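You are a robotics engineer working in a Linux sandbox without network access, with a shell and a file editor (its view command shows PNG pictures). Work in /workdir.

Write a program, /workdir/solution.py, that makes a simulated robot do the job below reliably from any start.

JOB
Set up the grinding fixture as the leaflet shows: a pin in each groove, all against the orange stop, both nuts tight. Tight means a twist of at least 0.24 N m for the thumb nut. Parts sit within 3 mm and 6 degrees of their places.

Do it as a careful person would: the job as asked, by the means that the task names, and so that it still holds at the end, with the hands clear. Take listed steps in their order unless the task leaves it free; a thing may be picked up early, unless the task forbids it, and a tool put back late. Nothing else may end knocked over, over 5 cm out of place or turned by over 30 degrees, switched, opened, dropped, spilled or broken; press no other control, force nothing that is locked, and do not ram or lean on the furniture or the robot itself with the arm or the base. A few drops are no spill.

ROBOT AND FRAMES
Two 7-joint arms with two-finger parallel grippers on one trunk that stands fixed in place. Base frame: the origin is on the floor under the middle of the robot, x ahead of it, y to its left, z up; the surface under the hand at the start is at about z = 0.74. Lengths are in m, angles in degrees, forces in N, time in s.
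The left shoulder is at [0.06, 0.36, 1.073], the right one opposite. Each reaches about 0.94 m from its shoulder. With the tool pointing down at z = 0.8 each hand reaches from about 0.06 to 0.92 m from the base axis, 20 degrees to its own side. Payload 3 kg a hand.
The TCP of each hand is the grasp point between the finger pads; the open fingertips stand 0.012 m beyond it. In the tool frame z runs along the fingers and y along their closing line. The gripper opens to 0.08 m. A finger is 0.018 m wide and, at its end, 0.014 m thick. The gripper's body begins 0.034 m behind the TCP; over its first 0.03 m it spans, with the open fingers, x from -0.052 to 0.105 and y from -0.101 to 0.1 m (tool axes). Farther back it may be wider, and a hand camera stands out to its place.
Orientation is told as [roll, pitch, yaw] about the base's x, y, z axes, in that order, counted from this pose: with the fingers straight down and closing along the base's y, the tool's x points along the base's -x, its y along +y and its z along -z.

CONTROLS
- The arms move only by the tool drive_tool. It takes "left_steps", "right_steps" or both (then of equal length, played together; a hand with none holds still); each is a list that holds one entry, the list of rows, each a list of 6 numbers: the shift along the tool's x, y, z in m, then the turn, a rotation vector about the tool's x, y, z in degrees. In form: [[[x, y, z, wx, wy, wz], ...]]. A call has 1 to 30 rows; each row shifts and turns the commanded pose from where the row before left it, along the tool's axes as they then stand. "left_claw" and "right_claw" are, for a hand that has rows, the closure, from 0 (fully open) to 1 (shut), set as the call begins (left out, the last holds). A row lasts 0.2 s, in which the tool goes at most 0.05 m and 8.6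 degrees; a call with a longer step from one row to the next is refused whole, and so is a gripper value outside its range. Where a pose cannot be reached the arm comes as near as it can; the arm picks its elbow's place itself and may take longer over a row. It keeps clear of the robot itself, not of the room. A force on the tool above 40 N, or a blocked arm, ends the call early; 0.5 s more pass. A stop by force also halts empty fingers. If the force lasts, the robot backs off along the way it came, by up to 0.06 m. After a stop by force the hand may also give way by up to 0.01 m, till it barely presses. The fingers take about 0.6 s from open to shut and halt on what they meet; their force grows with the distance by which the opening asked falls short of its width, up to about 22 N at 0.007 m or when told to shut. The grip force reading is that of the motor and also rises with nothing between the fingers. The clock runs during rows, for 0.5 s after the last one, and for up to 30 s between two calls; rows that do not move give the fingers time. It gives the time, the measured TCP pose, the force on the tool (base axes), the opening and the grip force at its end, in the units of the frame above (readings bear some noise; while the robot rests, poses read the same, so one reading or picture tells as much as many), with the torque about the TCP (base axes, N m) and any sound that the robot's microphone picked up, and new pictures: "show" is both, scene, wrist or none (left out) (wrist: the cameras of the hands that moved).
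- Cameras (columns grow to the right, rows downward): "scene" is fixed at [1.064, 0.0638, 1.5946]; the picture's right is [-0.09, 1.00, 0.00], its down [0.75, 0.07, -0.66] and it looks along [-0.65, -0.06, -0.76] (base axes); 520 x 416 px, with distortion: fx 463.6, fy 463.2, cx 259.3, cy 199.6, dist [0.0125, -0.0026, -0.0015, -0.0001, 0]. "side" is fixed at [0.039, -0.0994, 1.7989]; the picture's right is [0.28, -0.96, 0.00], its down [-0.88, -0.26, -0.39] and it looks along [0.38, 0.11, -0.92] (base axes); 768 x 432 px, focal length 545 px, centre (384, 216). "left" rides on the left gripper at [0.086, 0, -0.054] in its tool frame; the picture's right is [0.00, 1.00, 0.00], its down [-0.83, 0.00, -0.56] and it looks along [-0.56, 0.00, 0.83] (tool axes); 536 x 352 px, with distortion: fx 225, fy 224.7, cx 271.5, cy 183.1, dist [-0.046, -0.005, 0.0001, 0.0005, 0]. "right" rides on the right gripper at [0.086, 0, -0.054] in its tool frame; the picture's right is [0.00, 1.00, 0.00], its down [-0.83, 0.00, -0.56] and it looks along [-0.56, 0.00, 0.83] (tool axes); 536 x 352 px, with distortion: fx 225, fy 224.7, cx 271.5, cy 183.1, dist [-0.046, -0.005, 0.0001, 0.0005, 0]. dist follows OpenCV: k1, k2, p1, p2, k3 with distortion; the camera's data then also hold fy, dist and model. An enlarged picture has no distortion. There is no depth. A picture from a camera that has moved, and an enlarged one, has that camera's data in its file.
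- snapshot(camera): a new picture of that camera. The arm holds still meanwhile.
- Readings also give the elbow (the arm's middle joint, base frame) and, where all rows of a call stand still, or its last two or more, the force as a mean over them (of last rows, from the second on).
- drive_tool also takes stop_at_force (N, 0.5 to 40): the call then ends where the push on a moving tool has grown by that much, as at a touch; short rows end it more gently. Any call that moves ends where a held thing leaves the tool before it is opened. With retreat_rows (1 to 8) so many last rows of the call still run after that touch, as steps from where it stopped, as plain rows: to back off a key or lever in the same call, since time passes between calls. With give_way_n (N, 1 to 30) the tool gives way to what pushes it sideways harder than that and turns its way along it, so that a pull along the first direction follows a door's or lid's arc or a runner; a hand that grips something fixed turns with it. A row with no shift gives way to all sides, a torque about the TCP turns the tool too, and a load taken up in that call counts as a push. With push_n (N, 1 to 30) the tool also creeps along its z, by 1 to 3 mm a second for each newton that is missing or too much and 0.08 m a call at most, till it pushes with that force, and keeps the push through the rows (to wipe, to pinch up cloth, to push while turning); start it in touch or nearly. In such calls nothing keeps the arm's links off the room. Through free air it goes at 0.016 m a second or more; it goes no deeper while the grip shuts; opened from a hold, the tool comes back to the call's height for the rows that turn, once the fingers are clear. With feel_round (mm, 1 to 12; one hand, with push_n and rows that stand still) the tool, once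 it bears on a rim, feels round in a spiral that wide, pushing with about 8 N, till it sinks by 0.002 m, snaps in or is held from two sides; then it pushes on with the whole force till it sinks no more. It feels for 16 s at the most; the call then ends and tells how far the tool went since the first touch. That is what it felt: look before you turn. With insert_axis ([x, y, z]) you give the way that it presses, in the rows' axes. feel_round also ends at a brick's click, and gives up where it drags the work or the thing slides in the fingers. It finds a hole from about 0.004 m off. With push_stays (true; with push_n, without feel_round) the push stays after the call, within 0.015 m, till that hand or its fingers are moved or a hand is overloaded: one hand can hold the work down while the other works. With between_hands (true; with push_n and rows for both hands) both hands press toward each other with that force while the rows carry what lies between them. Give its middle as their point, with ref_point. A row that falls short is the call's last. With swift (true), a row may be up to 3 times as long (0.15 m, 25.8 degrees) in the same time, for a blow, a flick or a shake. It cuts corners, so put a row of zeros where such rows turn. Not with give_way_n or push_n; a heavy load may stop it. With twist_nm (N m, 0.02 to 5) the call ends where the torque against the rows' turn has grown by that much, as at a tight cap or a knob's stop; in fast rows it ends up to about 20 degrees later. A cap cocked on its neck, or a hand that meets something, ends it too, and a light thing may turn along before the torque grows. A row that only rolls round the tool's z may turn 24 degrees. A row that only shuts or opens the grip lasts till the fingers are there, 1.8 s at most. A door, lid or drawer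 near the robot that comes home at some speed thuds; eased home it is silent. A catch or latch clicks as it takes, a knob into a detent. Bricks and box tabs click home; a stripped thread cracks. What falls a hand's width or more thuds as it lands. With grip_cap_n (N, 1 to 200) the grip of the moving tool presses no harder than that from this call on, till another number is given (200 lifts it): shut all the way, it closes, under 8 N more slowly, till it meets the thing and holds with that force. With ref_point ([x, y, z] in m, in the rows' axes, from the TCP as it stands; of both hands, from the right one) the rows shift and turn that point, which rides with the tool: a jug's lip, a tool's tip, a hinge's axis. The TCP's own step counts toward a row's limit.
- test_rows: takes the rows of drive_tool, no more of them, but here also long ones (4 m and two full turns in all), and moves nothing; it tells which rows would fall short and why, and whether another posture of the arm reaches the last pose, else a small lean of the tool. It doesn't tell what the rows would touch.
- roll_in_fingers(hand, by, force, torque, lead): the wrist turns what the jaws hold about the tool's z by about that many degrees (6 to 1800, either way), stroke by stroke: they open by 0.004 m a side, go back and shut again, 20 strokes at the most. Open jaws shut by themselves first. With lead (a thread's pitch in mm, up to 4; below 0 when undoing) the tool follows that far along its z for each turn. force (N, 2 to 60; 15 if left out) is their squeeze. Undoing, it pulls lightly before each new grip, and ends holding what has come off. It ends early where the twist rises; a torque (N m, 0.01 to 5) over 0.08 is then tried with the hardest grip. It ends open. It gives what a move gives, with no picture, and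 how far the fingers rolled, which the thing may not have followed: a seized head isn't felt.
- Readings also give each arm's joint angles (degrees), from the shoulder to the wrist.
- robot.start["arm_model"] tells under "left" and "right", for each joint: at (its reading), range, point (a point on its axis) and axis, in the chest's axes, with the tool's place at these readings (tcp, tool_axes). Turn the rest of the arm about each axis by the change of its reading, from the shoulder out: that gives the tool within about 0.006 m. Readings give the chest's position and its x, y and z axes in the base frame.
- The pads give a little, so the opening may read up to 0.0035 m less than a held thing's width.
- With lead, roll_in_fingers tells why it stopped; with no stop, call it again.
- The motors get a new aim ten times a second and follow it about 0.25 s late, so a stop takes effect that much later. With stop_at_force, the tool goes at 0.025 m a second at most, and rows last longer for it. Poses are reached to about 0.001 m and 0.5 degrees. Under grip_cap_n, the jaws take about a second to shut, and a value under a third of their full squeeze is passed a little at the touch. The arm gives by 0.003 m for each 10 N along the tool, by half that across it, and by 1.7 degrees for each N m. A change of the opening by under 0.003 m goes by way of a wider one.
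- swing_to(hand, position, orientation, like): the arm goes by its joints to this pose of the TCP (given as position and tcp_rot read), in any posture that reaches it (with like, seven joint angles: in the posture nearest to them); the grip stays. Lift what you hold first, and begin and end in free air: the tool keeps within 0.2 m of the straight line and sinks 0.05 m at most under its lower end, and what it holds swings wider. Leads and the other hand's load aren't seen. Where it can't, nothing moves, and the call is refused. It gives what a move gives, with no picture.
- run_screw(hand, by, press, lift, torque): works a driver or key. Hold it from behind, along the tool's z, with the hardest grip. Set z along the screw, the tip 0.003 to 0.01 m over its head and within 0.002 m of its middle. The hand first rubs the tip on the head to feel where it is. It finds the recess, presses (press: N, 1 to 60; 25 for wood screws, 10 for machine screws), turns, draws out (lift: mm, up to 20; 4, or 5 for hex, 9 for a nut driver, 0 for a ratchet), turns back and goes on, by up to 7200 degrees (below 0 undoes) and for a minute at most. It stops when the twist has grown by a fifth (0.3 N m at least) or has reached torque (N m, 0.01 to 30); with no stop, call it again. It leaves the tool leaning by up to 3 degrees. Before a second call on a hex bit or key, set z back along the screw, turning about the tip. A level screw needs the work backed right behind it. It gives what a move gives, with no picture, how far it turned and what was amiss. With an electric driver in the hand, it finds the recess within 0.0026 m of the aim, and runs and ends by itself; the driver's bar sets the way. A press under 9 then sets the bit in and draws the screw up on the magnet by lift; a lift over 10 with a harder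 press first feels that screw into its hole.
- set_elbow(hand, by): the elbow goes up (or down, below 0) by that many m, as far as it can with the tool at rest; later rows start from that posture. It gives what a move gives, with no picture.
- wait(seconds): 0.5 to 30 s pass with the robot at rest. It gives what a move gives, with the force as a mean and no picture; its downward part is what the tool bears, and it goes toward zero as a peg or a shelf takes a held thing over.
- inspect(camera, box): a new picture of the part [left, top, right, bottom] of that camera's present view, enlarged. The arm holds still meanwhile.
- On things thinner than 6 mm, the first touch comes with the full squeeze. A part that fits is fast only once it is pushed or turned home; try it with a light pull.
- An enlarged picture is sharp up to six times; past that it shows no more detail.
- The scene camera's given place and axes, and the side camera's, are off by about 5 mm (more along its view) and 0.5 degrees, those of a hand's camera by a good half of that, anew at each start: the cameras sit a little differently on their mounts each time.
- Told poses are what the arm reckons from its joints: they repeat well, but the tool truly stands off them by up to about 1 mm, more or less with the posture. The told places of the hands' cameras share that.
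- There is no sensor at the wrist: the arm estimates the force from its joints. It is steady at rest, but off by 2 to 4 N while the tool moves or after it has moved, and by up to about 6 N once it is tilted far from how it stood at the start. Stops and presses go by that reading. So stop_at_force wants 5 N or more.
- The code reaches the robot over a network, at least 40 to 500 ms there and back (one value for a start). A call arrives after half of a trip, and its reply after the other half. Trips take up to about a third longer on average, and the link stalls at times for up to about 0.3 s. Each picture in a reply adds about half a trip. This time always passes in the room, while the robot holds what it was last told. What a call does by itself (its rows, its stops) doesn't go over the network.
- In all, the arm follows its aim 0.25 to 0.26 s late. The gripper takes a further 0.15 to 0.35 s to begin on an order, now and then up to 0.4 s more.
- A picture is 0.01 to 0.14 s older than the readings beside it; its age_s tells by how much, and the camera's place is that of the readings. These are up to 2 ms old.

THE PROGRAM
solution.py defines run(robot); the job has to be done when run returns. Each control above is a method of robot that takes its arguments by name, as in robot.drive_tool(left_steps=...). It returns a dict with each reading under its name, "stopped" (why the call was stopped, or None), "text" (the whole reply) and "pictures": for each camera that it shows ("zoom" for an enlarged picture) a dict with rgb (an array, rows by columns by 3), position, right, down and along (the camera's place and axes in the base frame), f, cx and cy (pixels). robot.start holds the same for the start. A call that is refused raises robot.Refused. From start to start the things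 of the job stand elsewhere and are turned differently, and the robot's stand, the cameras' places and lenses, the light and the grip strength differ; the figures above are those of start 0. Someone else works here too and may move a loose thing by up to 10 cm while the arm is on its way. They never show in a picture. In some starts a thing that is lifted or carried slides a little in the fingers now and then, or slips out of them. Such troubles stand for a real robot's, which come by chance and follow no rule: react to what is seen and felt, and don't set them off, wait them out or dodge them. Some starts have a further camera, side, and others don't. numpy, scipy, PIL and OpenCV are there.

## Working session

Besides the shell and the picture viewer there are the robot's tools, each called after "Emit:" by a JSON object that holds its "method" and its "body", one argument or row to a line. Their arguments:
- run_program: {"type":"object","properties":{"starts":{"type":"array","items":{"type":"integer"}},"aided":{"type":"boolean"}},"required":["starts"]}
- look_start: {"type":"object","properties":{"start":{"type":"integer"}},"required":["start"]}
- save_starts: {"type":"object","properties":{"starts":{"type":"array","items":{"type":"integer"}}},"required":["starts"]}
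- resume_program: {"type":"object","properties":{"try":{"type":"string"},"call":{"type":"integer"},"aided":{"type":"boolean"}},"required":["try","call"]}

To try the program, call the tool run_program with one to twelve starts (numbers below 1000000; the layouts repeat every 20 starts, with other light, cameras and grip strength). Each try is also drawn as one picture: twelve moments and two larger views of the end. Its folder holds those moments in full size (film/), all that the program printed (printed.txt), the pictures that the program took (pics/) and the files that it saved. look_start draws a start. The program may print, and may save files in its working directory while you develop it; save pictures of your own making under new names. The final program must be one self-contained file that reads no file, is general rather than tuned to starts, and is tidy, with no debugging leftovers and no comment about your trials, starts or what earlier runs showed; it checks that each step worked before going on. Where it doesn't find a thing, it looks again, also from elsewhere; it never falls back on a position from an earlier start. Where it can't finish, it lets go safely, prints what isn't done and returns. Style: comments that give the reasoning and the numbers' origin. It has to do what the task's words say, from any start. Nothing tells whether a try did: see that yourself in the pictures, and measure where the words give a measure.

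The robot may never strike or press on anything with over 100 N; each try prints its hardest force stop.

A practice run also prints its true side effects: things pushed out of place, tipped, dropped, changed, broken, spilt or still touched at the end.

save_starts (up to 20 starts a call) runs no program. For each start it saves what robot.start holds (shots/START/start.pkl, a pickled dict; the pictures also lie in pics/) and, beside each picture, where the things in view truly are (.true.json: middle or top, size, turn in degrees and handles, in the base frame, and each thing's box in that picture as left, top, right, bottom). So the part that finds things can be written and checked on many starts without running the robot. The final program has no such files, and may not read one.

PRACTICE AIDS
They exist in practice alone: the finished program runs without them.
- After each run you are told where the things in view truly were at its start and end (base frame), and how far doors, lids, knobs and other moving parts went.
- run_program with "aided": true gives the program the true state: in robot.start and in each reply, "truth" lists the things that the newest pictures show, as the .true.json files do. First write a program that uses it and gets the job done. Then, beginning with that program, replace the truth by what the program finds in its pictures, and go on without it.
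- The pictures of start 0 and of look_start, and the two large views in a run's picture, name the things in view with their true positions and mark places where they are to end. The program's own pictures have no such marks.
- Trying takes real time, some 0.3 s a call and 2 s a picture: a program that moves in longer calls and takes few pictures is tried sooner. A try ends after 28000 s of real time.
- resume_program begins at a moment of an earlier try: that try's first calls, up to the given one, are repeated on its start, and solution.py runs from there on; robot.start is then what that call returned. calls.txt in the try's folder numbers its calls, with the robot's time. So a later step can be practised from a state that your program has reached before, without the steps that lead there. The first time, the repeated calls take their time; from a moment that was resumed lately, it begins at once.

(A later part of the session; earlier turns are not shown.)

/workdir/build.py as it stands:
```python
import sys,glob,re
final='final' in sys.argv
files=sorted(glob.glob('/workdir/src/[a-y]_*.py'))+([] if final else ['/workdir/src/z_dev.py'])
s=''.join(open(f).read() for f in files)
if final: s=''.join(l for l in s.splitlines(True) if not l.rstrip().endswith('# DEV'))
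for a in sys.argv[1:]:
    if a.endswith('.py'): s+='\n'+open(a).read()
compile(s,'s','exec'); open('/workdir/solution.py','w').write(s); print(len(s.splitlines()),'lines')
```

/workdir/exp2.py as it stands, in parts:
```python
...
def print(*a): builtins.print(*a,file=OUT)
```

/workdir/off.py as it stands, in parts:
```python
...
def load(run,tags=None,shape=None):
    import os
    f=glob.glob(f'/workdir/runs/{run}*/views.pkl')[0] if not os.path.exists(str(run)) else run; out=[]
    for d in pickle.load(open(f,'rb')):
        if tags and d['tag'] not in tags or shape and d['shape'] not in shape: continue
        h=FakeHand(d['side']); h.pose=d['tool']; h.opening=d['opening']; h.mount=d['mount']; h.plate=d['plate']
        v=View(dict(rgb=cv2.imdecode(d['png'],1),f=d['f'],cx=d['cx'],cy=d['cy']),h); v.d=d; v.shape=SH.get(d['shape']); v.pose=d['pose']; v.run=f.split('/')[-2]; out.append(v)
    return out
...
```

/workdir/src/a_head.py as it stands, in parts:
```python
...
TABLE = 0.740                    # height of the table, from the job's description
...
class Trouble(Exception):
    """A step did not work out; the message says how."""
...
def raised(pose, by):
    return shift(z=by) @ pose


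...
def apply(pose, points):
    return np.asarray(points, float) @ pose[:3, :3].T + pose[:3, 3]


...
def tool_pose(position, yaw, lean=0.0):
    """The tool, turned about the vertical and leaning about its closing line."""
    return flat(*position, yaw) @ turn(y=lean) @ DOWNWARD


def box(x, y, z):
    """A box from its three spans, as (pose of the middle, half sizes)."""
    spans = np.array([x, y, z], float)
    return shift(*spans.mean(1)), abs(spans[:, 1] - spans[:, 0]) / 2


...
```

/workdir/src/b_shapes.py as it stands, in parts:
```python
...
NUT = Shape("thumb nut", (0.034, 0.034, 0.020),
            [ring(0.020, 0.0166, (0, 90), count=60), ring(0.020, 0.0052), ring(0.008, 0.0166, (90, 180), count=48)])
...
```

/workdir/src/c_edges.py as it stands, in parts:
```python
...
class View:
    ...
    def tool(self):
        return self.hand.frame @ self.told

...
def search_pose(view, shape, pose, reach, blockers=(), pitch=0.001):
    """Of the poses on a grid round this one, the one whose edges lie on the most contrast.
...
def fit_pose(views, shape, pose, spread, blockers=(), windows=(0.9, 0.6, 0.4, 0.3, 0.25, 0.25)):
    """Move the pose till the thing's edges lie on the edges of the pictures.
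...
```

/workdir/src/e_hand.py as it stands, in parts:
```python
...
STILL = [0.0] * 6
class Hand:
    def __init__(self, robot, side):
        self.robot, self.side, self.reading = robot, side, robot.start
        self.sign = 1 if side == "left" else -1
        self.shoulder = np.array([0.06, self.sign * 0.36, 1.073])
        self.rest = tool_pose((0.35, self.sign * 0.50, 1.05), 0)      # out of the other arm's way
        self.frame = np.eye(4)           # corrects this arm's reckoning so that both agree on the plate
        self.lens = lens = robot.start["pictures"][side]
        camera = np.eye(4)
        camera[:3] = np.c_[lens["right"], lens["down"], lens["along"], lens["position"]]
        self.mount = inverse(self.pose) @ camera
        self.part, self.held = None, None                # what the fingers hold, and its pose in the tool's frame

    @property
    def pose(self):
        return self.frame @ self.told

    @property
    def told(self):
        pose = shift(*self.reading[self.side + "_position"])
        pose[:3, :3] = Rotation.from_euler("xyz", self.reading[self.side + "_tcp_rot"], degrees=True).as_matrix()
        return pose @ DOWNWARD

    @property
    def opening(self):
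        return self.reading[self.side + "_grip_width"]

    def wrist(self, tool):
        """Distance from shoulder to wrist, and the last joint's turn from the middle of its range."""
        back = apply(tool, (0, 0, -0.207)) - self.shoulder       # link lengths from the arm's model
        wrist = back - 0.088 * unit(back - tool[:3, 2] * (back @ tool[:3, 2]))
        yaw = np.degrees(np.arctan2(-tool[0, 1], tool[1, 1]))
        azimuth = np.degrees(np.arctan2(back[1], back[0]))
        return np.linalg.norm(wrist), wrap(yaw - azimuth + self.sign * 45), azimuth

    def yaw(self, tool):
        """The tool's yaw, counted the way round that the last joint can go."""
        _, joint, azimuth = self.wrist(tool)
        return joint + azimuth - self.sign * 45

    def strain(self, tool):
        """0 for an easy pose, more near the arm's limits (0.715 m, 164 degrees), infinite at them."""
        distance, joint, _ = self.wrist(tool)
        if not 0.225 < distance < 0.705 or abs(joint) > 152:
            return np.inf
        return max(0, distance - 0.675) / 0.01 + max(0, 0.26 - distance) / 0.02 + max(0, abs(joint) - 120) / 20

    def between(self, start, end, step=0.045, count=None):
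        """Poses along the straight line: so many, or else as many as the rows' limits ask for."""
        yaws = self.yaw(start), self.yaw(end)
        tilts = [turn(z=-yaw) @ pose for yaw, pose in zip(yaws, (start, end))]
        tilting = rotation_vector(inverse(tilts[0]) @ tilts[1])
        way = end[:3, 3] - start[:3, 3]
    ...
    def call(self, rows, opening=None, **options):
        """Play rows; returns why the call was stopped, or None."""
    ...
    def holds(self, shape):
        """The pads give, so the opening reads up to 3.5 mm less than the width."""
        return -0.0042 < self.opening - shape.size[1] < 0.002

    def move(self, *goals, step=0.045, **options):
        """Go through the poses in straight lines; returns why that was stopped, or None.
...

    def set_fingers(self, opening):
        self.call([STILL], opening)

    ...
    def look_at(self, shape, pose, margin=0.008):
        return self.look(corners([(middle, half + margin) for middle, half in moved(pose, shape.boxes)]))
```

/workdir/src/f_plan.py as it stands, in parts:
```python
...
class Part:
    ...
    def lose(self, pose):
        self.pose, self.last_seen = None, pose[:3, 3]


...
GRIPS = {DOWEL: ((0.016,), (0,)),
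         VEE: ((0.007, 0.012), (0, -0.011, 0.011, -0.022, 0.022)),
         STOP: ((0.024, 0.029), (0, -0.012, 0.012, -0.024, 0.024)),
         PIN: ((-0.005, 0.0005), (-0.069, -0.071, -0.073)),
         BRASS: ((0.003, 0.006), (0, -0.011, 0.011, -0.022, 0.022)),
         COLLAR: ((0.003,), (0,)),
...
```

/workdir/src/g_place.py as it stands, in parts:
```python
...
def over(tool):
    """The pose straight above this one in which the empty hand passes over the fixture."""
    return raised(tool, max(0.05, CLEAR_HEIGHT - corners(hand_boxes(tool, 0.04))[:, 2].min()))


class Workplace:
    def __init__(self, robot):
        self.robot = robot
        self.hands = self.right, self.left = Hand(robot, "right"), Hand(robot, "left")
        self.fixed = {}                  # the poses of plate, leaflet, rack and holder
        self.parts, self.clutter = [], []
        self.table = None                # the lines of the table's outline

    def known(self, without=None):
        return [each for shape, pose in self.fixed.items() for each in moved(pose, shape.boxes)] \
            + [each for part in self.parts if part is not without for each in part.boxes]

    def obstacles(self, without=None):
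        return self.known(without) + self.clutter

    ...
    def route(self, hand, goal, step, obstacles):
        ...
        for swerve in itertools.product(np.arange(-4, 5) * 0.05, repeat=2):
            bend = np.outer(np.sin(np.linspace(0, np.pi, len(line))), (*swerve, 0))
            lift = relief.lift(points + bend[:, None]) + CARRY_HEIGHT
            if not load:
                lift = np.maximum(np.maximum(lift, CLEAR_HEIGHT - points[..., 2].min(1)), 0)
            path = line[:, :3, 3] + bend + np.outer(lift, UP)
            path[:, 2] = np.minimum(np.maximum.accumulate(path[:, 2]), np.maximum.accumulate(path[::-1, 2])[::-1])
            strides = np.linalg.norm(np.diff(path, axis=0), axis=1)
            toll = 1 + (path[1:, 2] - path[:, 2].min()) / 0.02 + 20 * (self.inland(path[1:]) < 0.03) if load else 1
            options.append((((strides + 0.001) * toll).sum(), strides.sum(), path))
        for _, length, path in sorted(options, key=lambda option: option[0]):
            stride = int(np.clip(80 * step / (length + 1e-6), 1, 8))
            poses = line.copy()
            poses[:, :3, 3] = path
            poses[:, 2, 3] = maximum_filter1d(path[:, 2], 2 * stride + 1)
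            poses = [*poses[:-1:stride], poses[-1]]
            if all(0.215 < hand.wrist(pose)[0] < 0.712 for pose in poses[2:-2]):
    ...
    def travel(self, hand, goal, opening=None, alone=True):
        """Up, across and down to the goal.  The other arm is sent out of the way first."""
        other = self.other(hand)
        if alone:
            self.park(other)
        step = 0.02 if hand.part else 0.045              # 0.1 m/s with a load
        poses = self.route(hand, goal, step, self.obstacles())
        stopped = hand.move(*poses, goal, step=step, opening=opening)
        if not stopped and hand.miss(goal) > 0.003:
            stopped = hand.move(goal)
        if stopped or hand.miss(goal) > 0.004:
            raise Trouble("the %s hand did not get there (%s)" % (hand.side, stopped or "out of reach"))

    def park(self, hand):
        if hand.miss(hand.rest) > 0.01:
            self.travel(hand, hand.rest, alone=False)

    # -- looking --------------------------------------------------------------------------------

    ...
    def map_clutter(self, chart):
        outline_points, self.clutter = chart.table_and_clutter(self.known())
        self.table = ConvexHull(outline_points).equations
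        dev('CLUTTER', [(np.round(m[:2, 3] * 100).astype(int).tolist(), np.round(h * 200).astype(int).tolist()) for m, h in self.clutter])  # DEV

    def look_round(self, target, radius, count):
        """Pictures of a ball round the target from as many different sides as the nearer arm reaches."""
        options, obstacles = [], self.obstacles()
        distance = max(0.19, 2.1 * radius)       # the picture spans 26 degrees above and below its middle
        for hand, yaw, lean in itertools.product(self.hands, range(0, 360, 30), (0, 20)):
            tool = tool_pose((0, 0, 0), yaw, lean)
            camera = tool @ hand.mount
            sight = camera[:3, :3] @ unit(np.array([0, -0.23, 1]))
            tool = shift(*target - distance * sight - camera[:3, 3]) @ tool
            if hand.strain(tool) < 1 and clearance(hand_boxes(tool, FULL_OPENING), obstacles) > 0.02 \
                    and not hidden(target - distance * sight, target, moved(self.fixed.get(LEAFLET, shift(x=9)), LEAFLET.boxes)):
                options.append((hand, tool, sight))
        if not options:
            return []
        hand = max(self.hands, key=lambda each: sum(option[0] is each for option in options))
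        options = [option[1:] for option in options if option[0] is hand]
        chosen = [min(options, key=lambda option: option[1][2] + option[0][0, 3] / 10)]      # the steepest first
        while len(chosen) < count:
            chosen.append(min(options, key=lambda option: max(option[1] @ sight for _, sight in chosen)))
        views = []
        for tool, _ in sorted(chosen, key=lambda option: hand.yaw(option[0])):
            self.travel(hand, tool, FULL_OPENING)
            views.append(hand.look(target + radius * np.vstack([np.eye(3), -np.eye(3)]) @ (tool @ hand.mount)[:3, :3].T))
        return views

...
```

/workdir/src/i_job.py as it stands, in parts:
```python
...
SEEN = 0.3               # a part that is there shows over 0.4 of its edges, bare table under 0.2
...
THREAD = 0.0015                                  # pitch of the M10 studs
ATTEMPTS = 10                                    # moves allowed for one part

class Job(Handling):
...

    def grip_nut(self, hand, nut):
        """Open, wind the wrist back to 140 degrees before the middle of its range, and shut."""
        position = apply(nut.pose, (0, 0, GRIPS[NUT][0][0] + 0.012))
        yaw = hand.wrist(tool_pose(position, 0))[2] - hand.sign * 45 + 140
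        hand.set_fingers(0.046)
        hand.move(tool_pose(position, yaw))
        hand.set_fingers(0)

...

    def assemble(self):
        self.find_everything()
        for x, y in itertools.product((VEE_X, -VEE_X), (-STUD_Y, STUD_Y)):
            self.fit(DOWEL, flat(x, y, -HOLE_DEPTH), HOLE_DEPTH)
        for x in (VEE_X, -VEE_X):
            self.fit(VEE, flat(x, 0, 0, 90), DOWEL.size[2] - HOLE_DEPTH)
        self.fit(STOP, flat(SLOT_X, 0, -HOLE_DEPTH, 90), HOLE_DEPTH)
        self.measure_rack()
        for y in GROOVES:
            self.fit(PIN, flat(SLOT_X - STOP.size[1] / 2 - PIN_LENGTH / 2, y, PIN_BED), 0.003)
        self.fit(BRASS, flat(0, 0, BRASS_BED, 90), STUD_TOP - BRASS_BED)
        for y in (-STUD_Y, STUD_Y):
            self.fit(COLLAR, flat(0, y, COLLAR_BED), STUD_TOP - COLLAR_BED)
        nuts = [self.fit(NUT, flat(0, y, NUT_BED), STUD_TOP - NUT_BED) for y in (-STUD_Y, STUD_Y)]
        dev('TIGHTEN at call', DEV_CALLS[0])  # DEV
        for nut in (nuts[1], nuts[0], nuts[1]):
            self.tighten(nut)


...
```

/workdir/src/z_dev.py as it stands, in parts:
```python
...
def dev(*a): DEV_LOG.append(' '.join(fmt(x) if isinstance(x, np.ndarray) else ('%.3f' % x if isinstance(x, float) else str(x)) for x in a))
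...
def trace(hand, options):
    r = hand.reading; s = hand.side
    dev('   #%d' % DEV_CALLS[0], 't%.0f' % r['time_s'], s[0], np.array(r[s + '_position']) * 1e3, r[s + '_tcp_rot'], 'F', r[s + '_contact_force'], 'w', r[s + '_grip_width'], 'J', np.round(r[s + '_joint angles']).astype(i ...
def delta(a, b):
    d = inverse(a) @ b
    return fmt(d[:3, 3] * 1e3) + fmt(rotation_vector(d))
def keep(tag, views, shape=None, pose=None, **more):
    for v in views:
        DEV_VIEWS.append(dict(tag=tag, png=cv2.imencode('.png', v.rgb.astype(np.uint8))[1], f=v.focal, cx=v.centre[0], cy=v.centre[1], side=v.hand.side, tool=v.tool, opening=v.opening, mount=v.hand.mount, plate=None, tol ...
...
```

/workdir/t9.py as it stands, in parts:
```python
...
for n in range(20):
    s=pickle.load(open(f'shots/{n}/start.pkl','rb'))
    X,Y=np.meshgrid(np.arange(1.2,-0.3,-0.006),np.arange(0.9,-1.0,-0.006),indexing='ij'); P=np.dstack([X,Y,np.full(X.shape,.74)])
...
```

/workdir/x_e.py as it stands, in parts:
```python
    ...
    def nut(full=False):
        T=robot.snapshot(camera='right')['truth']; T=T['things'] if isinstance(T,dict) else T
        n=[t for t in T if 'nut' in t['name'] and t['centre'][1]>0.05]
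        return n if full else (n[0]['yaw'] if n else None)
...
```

Emit:
{"method": "resume_program", "body": {
  "try": "014_start1",
  "call": 427,
  "aided": true
}}

```text
start 1: the program ran to its end; ended at 977 s after 44 calls; force stops 0; side effects: none; picture: runs/019_start1/film.png
truly, at the start (base frame, m): steel dowel middle [0.469, 0.42, 0.756], turned 174.0 degrees; steel dowel middle [0.437, 0.087, 0.756], turned -4.0 degrees; steel dowel middle [0.513, 0.041, 0.756], turned -177.0 degrees; steel dowel middle [0.81, 0.273, 0.756], turned 135.0 degrees; grooved vee bar middle [0.636, -0.214, 0.751], turned -80.0 degrees; grooved vee bar middle [0.789, -0.102, 0.751], turned -89.0 degrees; orange end stop middle [0.524, -0.127, 0.761], turned -17.0 degrees; pin blank middle [0.615, 0.333, 0.767], turned -91.0 degrees; pin blank middle [0.62, 0.305, 0.767], turned -91.0 degrees; pin blank middle [0.617, 0.277, 0.767], turned -91.0 degrees; pin blank middle [0.613, 0.249, 0.767], turned -91.0 degrees; pin blank middle [0.619, 0.221, 0.767], turned -91.0 degrees; pin blank middle [0.615, 0.193, 0.767], turned -91.0 degrees; brass clamp bar middle [0.768, -0.269, 0.748], turned 17.0 degrees; spacer collar middle [0.485, 0.102, 0.748], turned -86.0 degrees; spacer collar middle [0.721, -0.157, 0.748], turned 102.0 degrees
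truly, at the end (base frame, m): steel dowel middle [0.668, 0.101, 0.76], turned 101.0 degrees; steel dowel middle [0.592, 0.101, 0.76], turned 149.0 degrees; grooved vee bar middle [0.669, 0.025, 0.767], turned -90.0 degrees; grooved vee bar middle [0.593, 0.025, 0.767], turned -90.0 degrees; orange end stop middle [0.713, 0.025, 0.765], turned -90.0 degrees; pin blank middle [0.631, -0.008, 0.777], turned -90.0 degrees; pin blank middle [0.631, 0.014, 0.777], turned 90.0 degrees; pin blank middle [0.631, 0.036, 0.777], turned -90.0 degrees; pin blank middle [0.631, 0.058, 0.777], turned -90.0 degrees; pin blank middle [0.631, 0.08, 0.777], turned 90.0 degrees; pin blank middle [0.631, -0.03, 0.777], turned -90.0 degrees; brass clamp bar middle [0.629, 0.025, 0.788], turned 90.0 degrees; spacer collar middle [0.63, 0.101, 0.803], turned -116.0 degrees; spacer collar middle [0.63, -0.051, 0.805], turned 132.0 degrees; thumb nut middle [0.63, -0.051, 0.823], turned -137.0 degrees; thumb nut middle [0.63, 0.101, 0.821], turned 179.0 degrees
[{'name': 'thumb nut', 'centre': [0.63, 0.101, 0.822], 'size': [0.034, 0.034, 0.02], 'yaw': -107.0, 'tilt': 0, 'foot_top_z': [0.812, 0.832]}]
20/0.02/n-127.0 20/0.16/n-144.0 20/0.31/nNone 20/0.42/nNone 20/0.10/nNone 20/0.33/n-169.0 20/0.36/n-170.0 20/-0.04/nNone 20/0.38/nNone 20/0.06/nNone 20/0.06/n-175.0 20/0.34/n-176.0 20/-0.11/n-176.0
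open 0.03 -176.0
-176.0 30/0.21/n-177.0 30/0.39/nNone 30/0.41/nNone 30/0.21/n-180.0
['time_s: 976.7', 'fingers rolled: 1.0', 'strokes: 2', 'stopped: the twist at the wrist rose to the torque asked for'] 179.0
```

```bash
cd /workdir; python3 - <<'E'
import pickle,numpy as np
for k in('left','right'):
    J=np.array([pickle.load(open(f'shots/{n}/start.pkl','rb'))[k+'_joint angles'] for n in range(20)]); P=np.array([pickle.load(open(f'shots/{n}/start.pkl','rb'))[k+'_position'] for n in range(20)]); print(k,J.min(0),J.max(0),P.min(0),P.max(0))
def sub(f,a,b,n=1):
    f='src/'+f; s=open(f).read(); assert a in s,(f,a); open(f,'w').write(s.replace(a,b,n))
sub('e_hand.py','(0.35, self.sign * 0.50, 1.05), 0)      # out of the other arm\'s way','(0.36, self.sign * 0.41, 1.08), 0)      # clear of the other arm and the wall')
sub('e_hand.py','''        """0 for an easy pose, more near the arm's limits (0.715 m, 164 degrees), infinite at them."""
        distance, joint, _ = self.wrist(tool)
        if not 0.225 < distance < 0.705 or abs(joint) > 152:
            return np.inf
        return max(0, distance - 0.675) / 0.01 + max(0, 0.26 - distance) / 0.02 + max(0, abs(joint) - 120) / 20
''','''        """0 for an easy pose, more near the arm's limits (0.715 m, 164 degrees), infinite at them.

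        Reaching far across counts too, since that is where the other arm rests.
        """
        distance, joint, _ = self.wrist(tool)
        across = -self.sign * tool[1, 3]
        if not 0.225 < distance < 0.705 or abs(joint) > 152 or across > 0.22:
            return np.inf
        return max(0, distance - 0.675) / 0.01 + max(0, 0.26 - distance) / 0.02 + max(0, abs(joint) - 120) / 20 \\
            + max(0, across - 0.12) / 0.05
''')
sub('e_hand.py','''    def set_fingers(self''','''    @property
    def askew(self):
        """The third joint's turn, which takes the elbow out of the arm's upright plane."""
        return abs(self.reading[self.side + "_joint angles"][2])

    def raise_elbow(self):
        """From move to move the elbow drifts sideways, and there is a wall beside the table."""
        if self.askew > 20:
            self.reading = self.robot.set_elbow(hand=self.side, by=0.2)
            trace(self, 'ELBOW')  # DEV

    def straighten(self):
        """At rest, go back to the plain posture in which all links lie in one upright plane."""
        if self.askew > 12:
            azimuth = self.wrist(self.pose)[2]
            self.reading = self.robot.swing_to(hand=self.side, position=self.reading[self.side + "_position"],
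                                               orientation=self.reading[self.side + "_tcp_rot"],
                                               like=[azimuth, -25, 0, 145, 0, 60, azimuth])
            trace(self, 'SWING')  # DEV

    def set_fingers(self''')
sub('z_dev.py',"{k: v for k, v in options.items()}","options")
sub('g_place.py','''        step = 0.02 if hand.part''','''        hand.raise_elbow()
        step = 0.02 if hand.part''')
sub('g_place.py','''            self.travel(hand, hand.rest, alone=False)
''','''            self.travel(hand, hand.rest, alone=False)
            hand.straighten()
''')
sub('g_place.py','''        self.table = None                # the lines of the table's outline
''','''        self.table, self.walls = None, []                # the lines of the table's outline; boxes past its ends
''')
sub('g_place.py','return self.known(without) + self.clutter','return self.known(without) + self.clutter + self.walls')
sub('g_place.py','''        self.table = ConvexHull(outline_points).equations
''','''        self.table = ConvexHull(outline_points).equations
        # What lies beyond the table's ends is not surveyed, so it is taken as solid.
        ends = min(outline_points[:, 1].min(), -0.51) - 0.03, max(outline_points[:, 1].max(), 0.51) + 0.03
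        self.walls = [box((0, 1.2), (y, 1.3 * y), (TABLE, TABLE + 0.9)) for y in ends]
''')
sub('g_place.py','path[:, 2].min()) / 0.02','path[:, 2].min()) / 0.04')
sub('g_place.py','''        hand = max(self.hands, key=lambda each: sum(option[0] is each for option in options))
''','''        hand = max(self.hands, key=lambda each: sum(option[0] is each for option in options)
                   * (1 + each.sign * target[1] / 0.2))
''')
sub('g_place.py',"dev('CLUTTER', [","dev('CLUTTER', outline_points.min(0), outline_points.max(0), [")
s=open('src/i_job.py').read()
a=s.index('    def grip_nut('); b=s.index('    def assemble(')
s=s[:a]+'''    def nut_tool(self, hand, nut):
        """The tool round the nut, wound back to 140 degrees before the middle of the wrist's range."""
        position = apply(nut.pose, (0, 0, GRIPS[NUT][0][0] + 0.012))
        return tool_pose(position, hand.wrist(tool_pose(position, 0))[2] - hand.sign * 45 + 140)

    def stroke(self, hand, nut, angle, pace, twist=None):
        """Grip the nut anew and turn it clockwise, by pace degrees a row; returns whether the twist ended that."""
        if hand.opening < NUT_OPENING - 0.002:
            hand.set_fingers(NUT_OPENING)
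        hand.move(self.nut_tool(hand, nut))
        hand.set_fingers(0)
        if not hand.holds(NUT):
            raise Trouble("the thumb nut is not between the fingers")
        count, before = int(np.ceil(angle / pace)), hand.yaw(hand.pose)
        stopped = hand.call([[0, 0, THREAD * angle / 360 / count, 0, 0, angle / count]] * count + [STILL] * 2,
                            **({"twist_nm": twist} if twist else {}))
        dev('TURN', angle, before - hand.yaw(hand.pose), hand.reading[hand.side + '_moment'], hand.reading[hand.side + '_finger_force'], bool(stopped))  # DEV
        return "torque" in (stopped or "")

    def run_down(self, hand, nut, seat):
        """Screw the nut down to its collar, but no farther: tightened alone it would tip the brass bar."""
        gap = nut.pose[2, 3] - seat[2, 3]
        nut.pose, nut.hand = raised(seat, gap), hand
        for _ in range(3):
            strokes = int(np.ceil((gap - 0.0004) / THREAD * 360 / STROKE))
            for _ in range(strokes):
                self.stroke(hand, nut, (gap - 0.0004) / THREAD * 360 / strokes, 20)
                nut.pose = raised(nut.pose, -(gap - 0.0004) / strokes)
            hand.set_fingers(0.07)
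            hand.move(raised(hand.pose, 0.02))
            view = hand.look_at(NUT, nut.pose, 0.014)
            pose, _ = search_pose(view, NUT, raised(seat, 0.005), (0, 0, 0.008, 0, 0, 0), pitch=0.0005)
            pose, share = fit_pose([view], NUT, pose, (0.0002, 0.0002, 0.001, 0, 0, 0))
            keep('nut', [view], NUT, pose, share=share, prior=seat)  # DEV
            dev('NUT', share, delta(seat, nut.pose), delta(seat, pose))  # DEV
            gap = pose[2, 3] - seat[2, 3]
            nut.pose = raised(seat, gap)
            if gap < 0.0016 and share > SEEN:
                nut.pose, nut.placed = seat, True
                return
        nut.lose(seat)
        raise Trouble("the thumb nut does not run down")

    def tighten(self, nut, fully):
        """Turn the nut till the twist rises; if fully, first as far as the pads can take it.

        The pads slip at 0.3 to 0.4 N m, which is over the 0.24 N m asked for and does the thread no harm.
        """
        hand = nut.hand
        self.travel(hand, raised(self.nut_tool(hand, nut), 0.03), NUT_OPENING)
        for _ in range(4):
            if fully:
                self.stroke(hand, nut, 100, 5)
            tight = self.stroke(hand, nut, 60 if fully else STROKE / 2, 5, 0.28)
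            if tight:
                break
        hand.set_fingers(NUT_OPENING)
        hand.move(over(hand.pose))
        if fully and not tight:
            raise Trouble("a thumb nut does not come tight")

'''+s[b:]
s=s.replace('''        for nut in (nuts[1], nuts[0], nuts[1]):
            self.tighten(nut)
''','''        for fully, nut in itertools.product((False, True), reversed(nuts)):
            self.tighten(nut, fully)
''').replace('''ATTEMPTS = 10 ''','''STROKE = 280                                     # the turn that the wrist makes at one grip
NUT_OPENING = 0.046
ATTEMPTS = 10 ''')
open('src/i_job.py','w').write(s)
E
python3 build.py
```

```text
left [-11.4 -28.1   0.4 120.   -0.5  46.   -9.6] [ 14.7   4.5   7.1 159.5   2.6  61.9  20.1] [0.4147 0.1845 0.9805] [0.5912 0.4276 1.078 ]
right [  5.4 -15.9   2.   99.4  -1.2  47.1   8.8] [ 31.8  14.3   9.  140.7   2.7  66.3  38.8] [ 0.4067 -0.2731  0.9891] [ 0.6686 -0.0514  1.0833]
1662 lines
```

Emit:
{"method": "run_program", "body": {
  "starts": [0,2,3,6,8,13,19]
}}

```text
start 0: the program ran to its end; ended at 1191 s after 514 calls; force stops 0; side effects: none; picture: runs/020_start0/film.png
truly, at the start (base frame, m): steel dowel middle [0.313, 0.123, 0.756], turned 120.0 degrees; steel dowel middle [0.614, 0.42, 0.756], turned 34.0 degrees; steel dowel middle [0.633, 0.166, 0.756], turned 76.0 degrees; steel dowel middle [0.413, 0.089, 0.756], turned -173.0 degrees; grooved vee bar middle [0.499, -0.352, 0.751], turned -63.0 degrees; grooved vee bar middle [0.321, -0.194, 0.751], turned 81.0 degrees; orange end stop middle [0.42, -0.174, 0.761], turned -133.0 degrees; pin blank middle [0.542, 0.351, 0.767], turned -108.0 degrees; pin blank middle [0.539, 0.322, 0.767], turned -108.0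 degrees; pin blank middle [0.527, 0.297, 0.767], turned -108.0 degrees; pin blank middle [0.516, 0.271, 0.767], turned -108.0 degrees; pin blank middle [0.512, 0.243, 0.767], turned -108.0 degrees; pin blank middle [0.501, 0.217, 0.767], turned -108.0 degrees; brass clamp bar middle [0.628, -0.225, 0.748], turned -51.0 degrees; spacer collar middle [0.517, -0.176, 0.748], turned 136.0 degrees; spacer collar middle [0.335, -0.057, 0.748], turned -3.0 degrees
truly, at the end (base frame, m): steel dowel middle [0.492, -0.051, 0.76], turned 75.0 degrees; steel dowel middle [0.491, 0.101, 0.76], turned 18.0 degrees; steel dowel middle [0.567, 0.101, 0.76], turned 135.0 degrees; steel dowel middle [0.568, -0.051, 0.76], turned 127.0 degrees; grooved vee bar middle [0.568, 0.025, 0.767], turned -90.0 degrees; grooved vee bar middle [0.492, 0.025, 0.767], turned 90.0 degrees; orange end stop middle [0.613, 0.025, 0.765], turned -90.0 degrees; pin blank middle [0.531, -0.03, 0.777], turned -90.0 degrees; pin blank middle [0.531, 0.036, 0.777], turned 90.0 degrees; pin blank middle [0.53, 0.08, 0.777], turned -90.0 degrees; pin blank middle [0.531, 0.058, 0.777], turned -90.0 degrees; pin blank middle [0.531, 0.014, 0.777], turned 90.0 degrees; pin blank middle [0.531, -0.008, 0.777], turned -90.0 degrees; brass clamp bar middle [0.529, 0.025, 0.788], turned -90.0 degrees; spacer collar middle [0.53, -0.05, 0.804], turned 166.0 degrees; spacer collar middle [0.529, 0.102, 0.804], turned -3.0 degrees
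The dowel does not go in as it is held; it is put down and taken anew.
The stop does not go in as it is held; it is put down and taken anew.

start 2: the program ran to its end; ended at 1163 s after 481 calls; force stops 0; side effects: none; picture: runs/020_start2/film.png
truly, at the start (base frame, m): steel dowel middle [0.794, 0.345, 0.756], turned 91.0 degrees; steel dowel middle [0.721, 0.446, 0.756], turned 159.0 degrees; steel dowel middle [0.683, 0.36, 0.756], turned -40.0 degrees; steel dowel middle [0.54, -0.024, 0.756], turned 148.0 degrees; grooved vee bar middle [0.718, -0.275, 0.751], turned -87.0 degrees; grooved vee bar middle [0.813, -0.222, 0.751], turned -72.0 degrees; orange end stop middle [0.669, -0.343, 0.761], turned -83.0 degrees; pin blank middle [0.686, 0.313, 0.767], turned -95.0 degrees; pin blank middle [0.69, 0.284, 0.767], turned -95.0 degrees; pin blank middle [0.684, 0.256, 0.767], turned -95.0 degrees; pin blank middle [0.679, 0.229, 0.767], turned -95.0 degrees; pin blank middle [0.682, 0.2, 0.767], turned -95.0 degrees; pin blank middle [0.677, 0.173, 0.767], turned -95.0 degrees; brass clamp bar middle [0.52, -0.297, 0.748], turned -64.0 degrees; spacer collar middle [0.545, 0.151, 0.748], turned 164.0 degrees; spacer collar middle [0.682, -0.133, 0.748], turned -32.0 degrees
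truly, at the end (base frame, m): steel dowel middle [0.642, 0.101, 0.76], turned 75.0 degrees; steel dowel middle [0.642, -0.051, 0.76], turned 101.0 degrees; steel dowel middle [0.718, 0.101, 0.76], turned 52.0 degrees; steel dowel middle [0.718, -0.051, 0.76], turned 13.0 degrees; grooved vee bar middle [0.718, 0.025, 0.767], turned -90.0 degrees; grooved vee bar middle [0.643, 0.025, 0.767], turned -90.0 degrees; orange end stop middle [0.763, 0.025, 0.765], turned -90.0 degrees; pin blank middle [0.681, 0.058, 0.777], turned -90.0 degrees; pin blank middle [0.681, 0.08, 0.777], turned -90.0 degrees; pin blank middle [0.681, 0.036, 0.777], turned -90.0 degrees; pin blank middle [0.681, -0.008, 0.777], turned -90.0 degrees; pin blank middle [0.681, 0.014, 0.777], turned 90.0 degrees; pin blank middle [0.681, -0.03, 0.777], turned -90.0 degrees; brass clamp bar middle [0.68, 0.025, 0.788], turned -90.0 degrees; spacer collar middle [0.679, 0.101, 0.804], turned 148.0 degrees; spacer collar middle [0.679, -0.051, 0.804], turned -2.0 degrees

start 3: the program ran to its end; ended at 496 s after 203 calls; force stops 0; side effects: none; picture: runs/020_start3/film.png
truly, at the start (base frame, m): steel dowel middle [0.422, 0.105, 0.756], turned 43.0 degrees; steel dowel middle [0.588, 0.416, 0.756], turned -177.0 degrees; steel dowel middle [0.47, 0.111, 0.756], turned 71.0 degrees; steel dowel middle [0.467, 0.04, 0.756], turned -108.0 degrees; grooved vee bar middle [0.452, -0.342, 0.751], turned 76.0 degrees; grooved vee bar middle [0.791, -0.322, 0.751], turned 4.0 degrees; orange end stop middle [0.645, -0.255, 0.761], turned 91.0 degrees; pin blank middle [0.591, 0.29, 0.767], turned -97.0 degrees; pin blank middle [0.593, 0.261, 0.767], turned -97.0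 degrees; pin blank middle [0.587, 0.234, 0.767], turned -97.0 degrees; pin blank middle [0.58, 0.206, 0.767], turned -97.0 degrees; pin blank middle [0.583, 0.178, 0.767], turned -97.0 degrees; pin blank middle [0.576, 0.151, 0.767], turned -97.0 degrees; brass clamp bar middle [0.569, -0.335, 0.748], turned -108.0 degrees; spacer collar middle [0.685, -0.176, 0.748], turned -101.0 degrees; spacer collar middle [0.385, -0.2, 0.748], turned 10.0 degrees
truly, at the end (base frame, m): steel dowel middle [0.618, -0.101, 0.76], turned -47.0 degrees; steel dowel middle [0.542, 0.051, 0.76], turned 15.0 degrees; steel dowel middle [0.542, -0.101, 0.76], turned 39.0 degrees; steel dowel middle [0.618, 0.051, 0.76], turned -48.0 degrees; grooved vee bar middle [0.619, -0.025, 0.767], turned 90.0 degrees; grooved vee bar middle [0.543, -0.024, 0.767], turned 90.0 degrees; orange end stop middle [0.663, -0.025, 0.765], turned 90.0 degrees; pin blank middle [0.591, 0.29, 0.767], turned -97.0 degrees; pin blank middle [0.593, 0.261, 0.767], turned -97.0 degrees; pin blank middle [0.587, 0.234, 0.767], turned -97.0 degrees; pin blank middle [0.58, 0.206, 0.767], turned -97.0 degrees; pin blank middle [0.583, 0.178, 0.767], turned -97.0 degrees; pin blank middle [0.576, 0.151, 0.767], turned -97.0 degrees; brass clamp bar middle [0.569, -0.335, 0.748], turned -108.0 degrees; spacer collar middle [0.685, -0.176, 0.748], turned -101.0 degrees; spacer collar middle [0.385, -0.2, 0.748], turned 10.0 degrees
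Trying again, since the pin is not where it was.
Trying again, since the pin is not where it was.
Trying again, since the pin is not where it was.
Trying again, since the pin is not where it was.
Trying again, since the pin is not where it was.
Trying again, since the pin is not where it was.
Trying again, since no hand can get at the pin.
Trying again, since no hand can get at the pin.
Trying again, since no hand can get at the pin.
Trying again, since no hand can get at the pin.
Not done: a pin could not be fitted

start 6: the program ran to its end; ended at 308 s after 140 calls; force stops 0; side effects: none; picture: runs/020_start6/film.png
truly, at the start (base frame, m): steel dowel middle [0.522, 0.182, 0.756], turned -114.0 degrees; steel dowel middle [0.709, 0.128, 0.756], turned -43.0 degrees; steel dowel middle [0.68, 0.302, 0.756], turned 27.0 degrees; steel dowel middle [0.64, 0.224, 0.756], turned -140.0 degrees; grooved vee bar middle [0.713, -0.325, 0.751], turned -102.0 degrees; grooved vee bar middle [0.832, -0.408, 0.751], turned 51.0 degrees; orange end stop middle [0.633, -0.333, 0.761], turned -115.0 degrees; pin blank middle [0.791, 0.265, 0.767], turned -76.0 degrees; pin blank middle [0.804, 0.239, 0.767], turned -76.0 degrees; pin blank middle [0.807, 0.212, 0.767], turned -76.0 degrees; pin blank middle [0.811, 0.184, 0.767], turned -76.0 degrees; pin blank middle [0.824, 0.158, 0.767], turned -76.0 degrees; pin blank middle [0.828, 0.13, 0.767], turned -76.0 degrees; brass clamp bar middle [0.6, -0.183, 0.748], turned -3.0 degrees; spacer collar middle [0.522, -0.102, 0.748], turned -38.0 degrees; spacer collar middle [0.522, -0.252, 0.748], turned -4.0 degrees
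truly, at the end (base frame, m): steel dowel middle [0.692, -0.101, 0.76], turned 172.0 degrees; steel dowel middle [0.768, -0.101, 0.76], turned 78.0 degrees; steel dowel middle [0.768, 0.051, 0.76], turned 133.0 degrees; steel dowel middle [0.692, 0.051, 0.76], turned 145.0 degrees; grooved vee bar middle [0.692, -0.42, 0.751], turned -102.0 degrees; grooved vee bar middle [0.768, -0.026, 0.767], turned 90.0 degrees; orange end stop middle [0.633, -0.333, 0.761], turned -115.0 degrees; pin blank middle [0.791, 0.265, 0.767], turned -76.0 degrees; pin blank middle [0.804, 0.239, 0.767], turned -76.0 degrees; pin blank middle [0.807, 0.212, 0.767], turned -76.0 degrees; pin blank middle [0.811, 0.184, 0.767], turned -76.0 degrees; pin blank middle [0.824, 0.158, 0.767], turned -76.0 degrees; pin blank middle [0.828, 0.13, 0.767], turned -76.0 degrees; brass clamp bar middle [0.6, -0.183, 0.748], turned -3.0 degrees; spacer collar middle [0.522, -0.102, 0.748], turned -38.0 degrees; spacer collar middle [0.522, -0.252, 0.748], turned -4.0 degrees
Trying again, since the vee bar is not where it was.
Trying again, since the vee bar lies on its side.
Trying again, since the vee bar lies on its side.
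Trying again, since the vee bar lies on its side.
Trying again, since the vee bar lies on its side.
Trying again, since the vee bar lies on its side.
Trying again, since the vee bar lies on its side.
Trying again, since the vee bar lies on its side.
Trying again, since the vee bar lies on its side.
Trying again, since the vee bar lies on its side.
Not done: a vee bar could not be fitted

start 8: the program ran to its end; ended at 301 s after 129 calls; force stops 0; side effects: none; picture: runs/020_start8/film.png
truly, at the start (base frame, m): steel dowel middle [0.788, 0.181, 0.756], turned -143.0 degrees; steel dowel middle [0.545, 0.121, 0.756], turned -32.0 degrees; steel dowel middle [0.462, 0.007, 0.756], turned 84.0 degrees; steel dowel middle [0.766, -0.113, 0.756], turned -169.0 degrees; grooved vee bar middle [0.663, -0.326, 0.751], turned 93.0 degrees; grooved vee bar middle [0.835, -0.405, 0.751], turned -105.0 degrees; orange end stop middle [0.444, -0.332, 0.761], turned 111.0 degrees; pin blank middle [0.64, 0.211, 0.767], turned -84.0 degrees; pin blank middle [0.649, 0.184, 0.767], turned -84.0 degrees; pin blank middle [0.65, 0.156, 0.767], turned -84.0 degrees; pin blank middle [0.65, 0.127, 0.767], turned -84.0 degrees; pin blank middle [0.659, 0.1, 0.767], turned -84.0 degrees; pin blank middle [0.659, 0.072, 0.767], turned -84.0 degrees; brass clamp bar middle [0.614, -0.317, 0.748], turned -92.0 degrees; spacer collar middle [0.552, -0.388, 0.748], turned -167.0 degrees; spacer collar middle [0.505, -0.266, 0.748], turned -41.0 degrees
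truly, at the end (base frame, m): steel dowel middle [0.577, 0.023, 0.76], turned -151.0 degrees; steel dowel middle [0.653, 0.031, 0.76], turned 109.0 degrees; steel dowel middle [0.594, -0.128, 0.76], turned 134.0 degrees; steel dowel middle [0.67, -0.12, 0.76], turned 126.0 degrees; grooved vee bar middle [0.664, -0.236, 0.751], turned 100.0 degrees; grooved vee bar middle [0.835, -0.405, 0.751], turned -105.0 degrees; orange end stop middle [0.444, -0.332, 0.761], turned 111.0 degrees; pin blank middle [0.64, 0.213, 0.767], turned -84.0 degrees; pin blank middle [0.649, 0.186, 0.767], turned -84.0 degrees; pin blank middle [0.649, 0.158, 0.767], turned -84.0 degrees; pin blank middle [0.649, 0.129, 0.767], turned -84.0 degrees; pin blank middle [0.658, 0.102, 0.767], turned -84.0 degrees; pin blank middle [0.658, 0.074, 0.767], turned -84.0 degrees; brass clamp bar middle [0.614, -0.317, 0.748], turned -92.0 degrees; spacer collar middle [0.552, -0.388, 0.748], turned -167.0 degrees; spacer collar middle [0.505, -0.266, 0.748], turned -41.0 degrees
Trying again, since the vee bar slipped out of the fingers.
Trying again, since the vee bar lies on its side.
Trying again, since the vee bar lies on its side.
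Trying again, since the vee bar lies on its side.
Trying again, since the vee bar lies on its side.
Trying again, since the vee bar lies on its side.
Trying again, since the vee bar lies on its side.
Trying again, since the vee bar lies on its side.
Trying again, since the vee bar lies on its side.
Trying again, since the vee bar lies on its side.
Not done: a vee bar could not be fitted

start 13: the program ran to its end; ended at 486 s after 192 calls; force stops 0; side effects: none; picture: runs/020_start13/film.png
truly, at the start (base frame, m): steel dowel middle [0.707, 0.004, 0.756], turned 80.0 degrees; steel dowel middle [0.697, 0.263, 0.756], turned 83.0 degrees; steel dowel middle [0.474, 0.069, 0.756], turned -98.0 degrees; steel dowel middle [0.368, 0.162, 0.756], turned 178.0 degrees; grooved vee bar middle [0.779, -0.309, 0.751], turned -6.0 degrees; grooved vee bar middle [0.744, -0.166, 0.751], turned 89.0 degrees; orange end stop middle [0.471, -0.246, 0.761], turned -59.0 degrees; pin blank middle [0.561, 0.315, 0.767], turned -87.0 degrees; pin blank middle [0.569, 0.287, 0.767], turned -87.0 degrees; pin blank middle [0.567, 0.259, 0.767], turned -87.0 degrees; pin blank middle [0.566, 0.231, 0.767], turned -87.0 degrees; pin blank middle [0.573, 0.203, 0.767], turned -87.0 degrees; pin blank middle [0.572, 0.175, 0.767], turned -87.0 degrees; brass clamp bar middle [0.572, -0.272, 0.748], turned 92.0 degrees; spacer collar middle [0.394, -0.319, 0.748], turned 75.0 degrees; spacer collar middle [0.387, -0.245, 0.748], turned -68.0 degrees
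truly, at the end (base frame, m): steel dowel middle [0.618, -0.101, 0.76], turned -11.0 degrees; steel dowel middle [0.542, 0.051, 0.76], turned -97.0 degrees; steel dowel middle [0.618, 0.051, 0.76], turned -101.0 degrees; steel dowel middle [0.542, -0.101, 0.76], turned 132.0 degrees; grooved vee bar middle [0.619, -0.026, 0.767], turned -90.0 degrees; grooved vee bar middle [0.744, -0.166, 0.751], turned 89.0 degrees; orange end stop middle [0.471, -0.246, 0.761], turned -59.0 degrees; pin blank middle [0.561, 0.315, 0.767], turned -87.0 degrees; pin blank middle [0.569, 0.287, 0.767], turned -87.0 degrees; pin blank middle [0.567, 0.259, 0.767], turned -87.0 degrees; pin blank middle [0.566, 0.231, 0.767], turned -87.0 degrees; pin blank middle [0.573, 0.203, 0.767], turned -87.0 degrees; pin blank middle [0.572, 0.175, 0.767], turned -87.0 degrees; brass clamp bar middle [0.572, -0.272, 0.748], turned 92.0 degrees; spacer collar middle [0.394, -0.319, 0.748], turned 75.0 degrees; spacer collar middle [0.387, -0.245, 0.748], turned -68.0 degrees
Trying again, since no hand can get at the vee bar.
Trying again, since no hand can get at the vee bar.
Trying again, since no hand can get at the vee bar.
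Trying again, since no hand can get at the vee bar.
Trying again, since no hand can get at the vee bar.
Trying again, since no hand can get at the vee bar.
Trying again, since no hand can get at the vee bar.
Trying again, since no hand can get at the vee bar.
Trying again, since no hand can get at the vee bar.
Trying again, since no hand can get at the vee bar.
Not done: a vee bar could not be fitted

start 19: the program ran to its end; ended at 1043 s after 488 calls; force stops 0; side effects: none; picture: runs/020_start19/film.png
truly, at the start (base frame, m): steel dowel middle [0.479, 0.037, 0.756], turned -163.0 degrees; steel dowel middle [0.437, 0.31, 0.756], turned 7.0 degrees; steel dowel middle [0.495, 0.204, 0.756], turned 45.0 degrees; steel dowel middle [0.489, 0.462, 0.756], turned 132.0 degrees; grooved vee bar middle [0.514, -0.067, 0.751], turned 88.0 degrees; grooved vee bar middle [0.698, -0.265, 0.751], turned 106.0 degrees; orange end stop middle [0.518, -0.309, 0.761], turned 99.0 degrees; pin blank middle [0.612, 0.369, 0.767], turned -74.0 degrees; pin blank middle [0.626, 0.344, 0.767], turned -74.0 degrees; pin blank middle [0.631, 0.316, 0.767], turned -74.0 degrees; pin blank middle [0.636, 0.288, 0.767], turned -74.0 degrees; pin blank middle [0.649, 0.263, 0.767], turned -74.0 degrees; pin blank middle [0.654, 0.235, 0.767], turned -74.0 degrees; brass clamp bar middle [0.578, -0.197, 0.748], turned -85.0 degrees; spacer collar middle [0.717, -0.096, 0.748], turned 135.0 degrees; spacer collar middle [0.58, -0.078, 0.748], turned -79.0 degrees
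truly, at the end (base frame, m): steel dowel middle [0.668, -0.001, 0.76], turned -29.0 degrees; steel dowel middle [0.592, -0.001, 0.76], turned -68.0 degrees; steel dowel middle [0.668, 0.151, 0.76], turned 75.0 degrees; steel dowel middle [0.592, 0.151, 0.76], turned 38.0 degrees; grooved vee bar middle [0.668, 0.075, 0.767], turned 90.0 degrees; grooved vee bar middle [0.592, 0.075, 0.767], turned 90.0 degrees; orange end stop middle [0.713, 0.075, 0.765], turned 90.0 degrees; pin blank middle [0.631, 0.042, 0.777], turned -90.0 degrees; pin blank middle [0.631, 0.064, 0.777], turned 90.0 degrees; pin blank middle [0.631, 0.13, 0.777], turned -90.0 degrees; pin blank middle [0.631, 0.108, 0.777], turned -90.0 degrees; pin blank middle [0.631, 0.086, 0.777], turned 90.0 degrees; pin blank middle [0.631, 0.02, 0.777], turned 90.0 degrees; brass clamp bar middle [0.63, 0.075, 0.788], turned -90.0 degrees; spacer collar middle [0.63, 0.151, 0.804], turned 150.0 degrees; spacer collar middle [0.63, -0.001, 0.804], turned -85.0 degrees
Trying again, since the collar is not where it was.
```

```bash
cd /workdir; grep -E "^CAL|^SEEK|^PLAN vee|^TROUBLE" runs/020_start8/dev.txt | head -6 | cut -c1-200; grep -B6 -m1 "^TROUBLE" runs/020_start8/dev.txt | cut -c1-260; echo; grep -E "^SEEK" runs/020_start6/dev.txt runs/020_start19/dev.txt | cut -c1-200; echo; grep -E "^(RACK|PIN|LOOK. pin|SEEK)" runs/020_start3/dev.txt | head -14 | cut -c1-170
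```

```text
CAL right 5 0.149 [629.81 -74.59 755.6 ] [-0.03 -0.03  0.11]
CAL left 5 0.102 [629.73 -75.13 755.99] [-0.06 -0.01  0.12]
PLAN vee bar right 0.161 [ 0.  0. 19.] lean -0.000 at [ 662. -326.  740.]
TROUBLE the vee bar slipped out of the fingers
SEEK vee bar [ 704.96 -183.03  760.  ] 0.060 0.367 2 ('[ 660.21 -210.01  745.83]', '[ 3.98 -3.6  99.53]')
TROUBLE the vee bar lies on its side
LOOK1 vee bar 0.956 [ 0.55 -0.98 -0.08][-0.    0.    0.13]
   #117 t263 r [ 663.9 -325.3  786.2] [0.1, 0.1, 92.6] F [1.3, -0.7, -0.7] w 0.027 J [3, 36, 0, 114, -1, 31, -89] E [31, -35, 128] {}  
LOOK2 vee bar 0.858 [ 0.19 -0.09 -0.18][-0.    0.    0.02]
   #119 t266 r [ 662.6 -325.5  757.8] [0.2, 0.1, 92.5] F [2.1, 0.0, -0.7] w 0.027 J [3, 39, 1, 113, -1, 28, -89] E [32, -35, 127] {'stop_at_force': 10}  
   #120 t267 r [ 662.5 -325.5  757.9] [0.2, 0.0, 92.6] F [2.7, 0.3, -0.9] w 0.020 J [3, 39, 1, 113, -1, 28, -89] E [32, -35, 127] {'right_claw': 1.0}  
   #121 t271 r [ 704.9 -183.3  806. ] [-0.2, 0.0, 91.2] F [1.7, 0.5, 0.1] w 0.000 J [14, 41, 1, 99, -1, 40, -75] E [32, -29, 126] {} stopped in row 16 (right hand): the held thing left the tool; the commanded pose is now the measured one 
TROUBLE the vee bar slipped out of the fingers

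runs/020_start6/dev.txt:SEEK vee bar [ 712.38 -324.06  760.  ] 0.060 0.398 2 ('[ 699.44 -383.43  738.77]', '[ 0.02 -0.68 77.64]')
runs/020_start19/dev.txt:SEEK collar [580.38 -77.69 760.  ] 0.060 0.659 0 ('[522.73 -84.48 741.4 ]', '[0.   0.35 0.  ]')

RACK 0.133 [-3.86  5.53 -0.05][0.   0.   1.53]
PIN 0.029 [ 2.    0.02 -0.  ][-0. -0. -0.]
PIN 0.029 [-5.    0.02 -0.  ][-0. -0. -0.]
PIN 0.007 [-2.65 -0.04  0.  ][0. 0. 0.]
PIN 0.000 [ 0.04 -0.02  0.  ][ 0. -0. -0.]
PIN 0.022 [-1.42  0.01  0.  ][-0. -0.  0.]
PIN 0.101 [ 5.94 -0.54 -0.  ][ 0. -0. -0.]
LOOK1 pin 0.021 [ 1.    1.87 -0.  ][0.   0.   0.79]
SEEK pin [872.33 412.62 760.  ] 0.060 0.274 0 ('[850.1  394.41 761.44]', '[ 1.31 -1.13 97.89]')
LOOK1 pin 0.449 [1.27 1.37 0.04][-0.   -0.   -1.01]
LOOK2 pin 0.257 [-0.02 -0.15  0.09][ 0.   -0.   -0.43]
LOOK1 pin 0.034 [ 0.92  0.94 -0.01][0.   0.   0.78]
LOOK1 pin 0.047 [-1.05 -2.1   0.01][ 0.    0.   -0.36]
LOOK1 pin 0.080 [-0.93  1.22 -0.01][-0.   -0.   -0.51]
```

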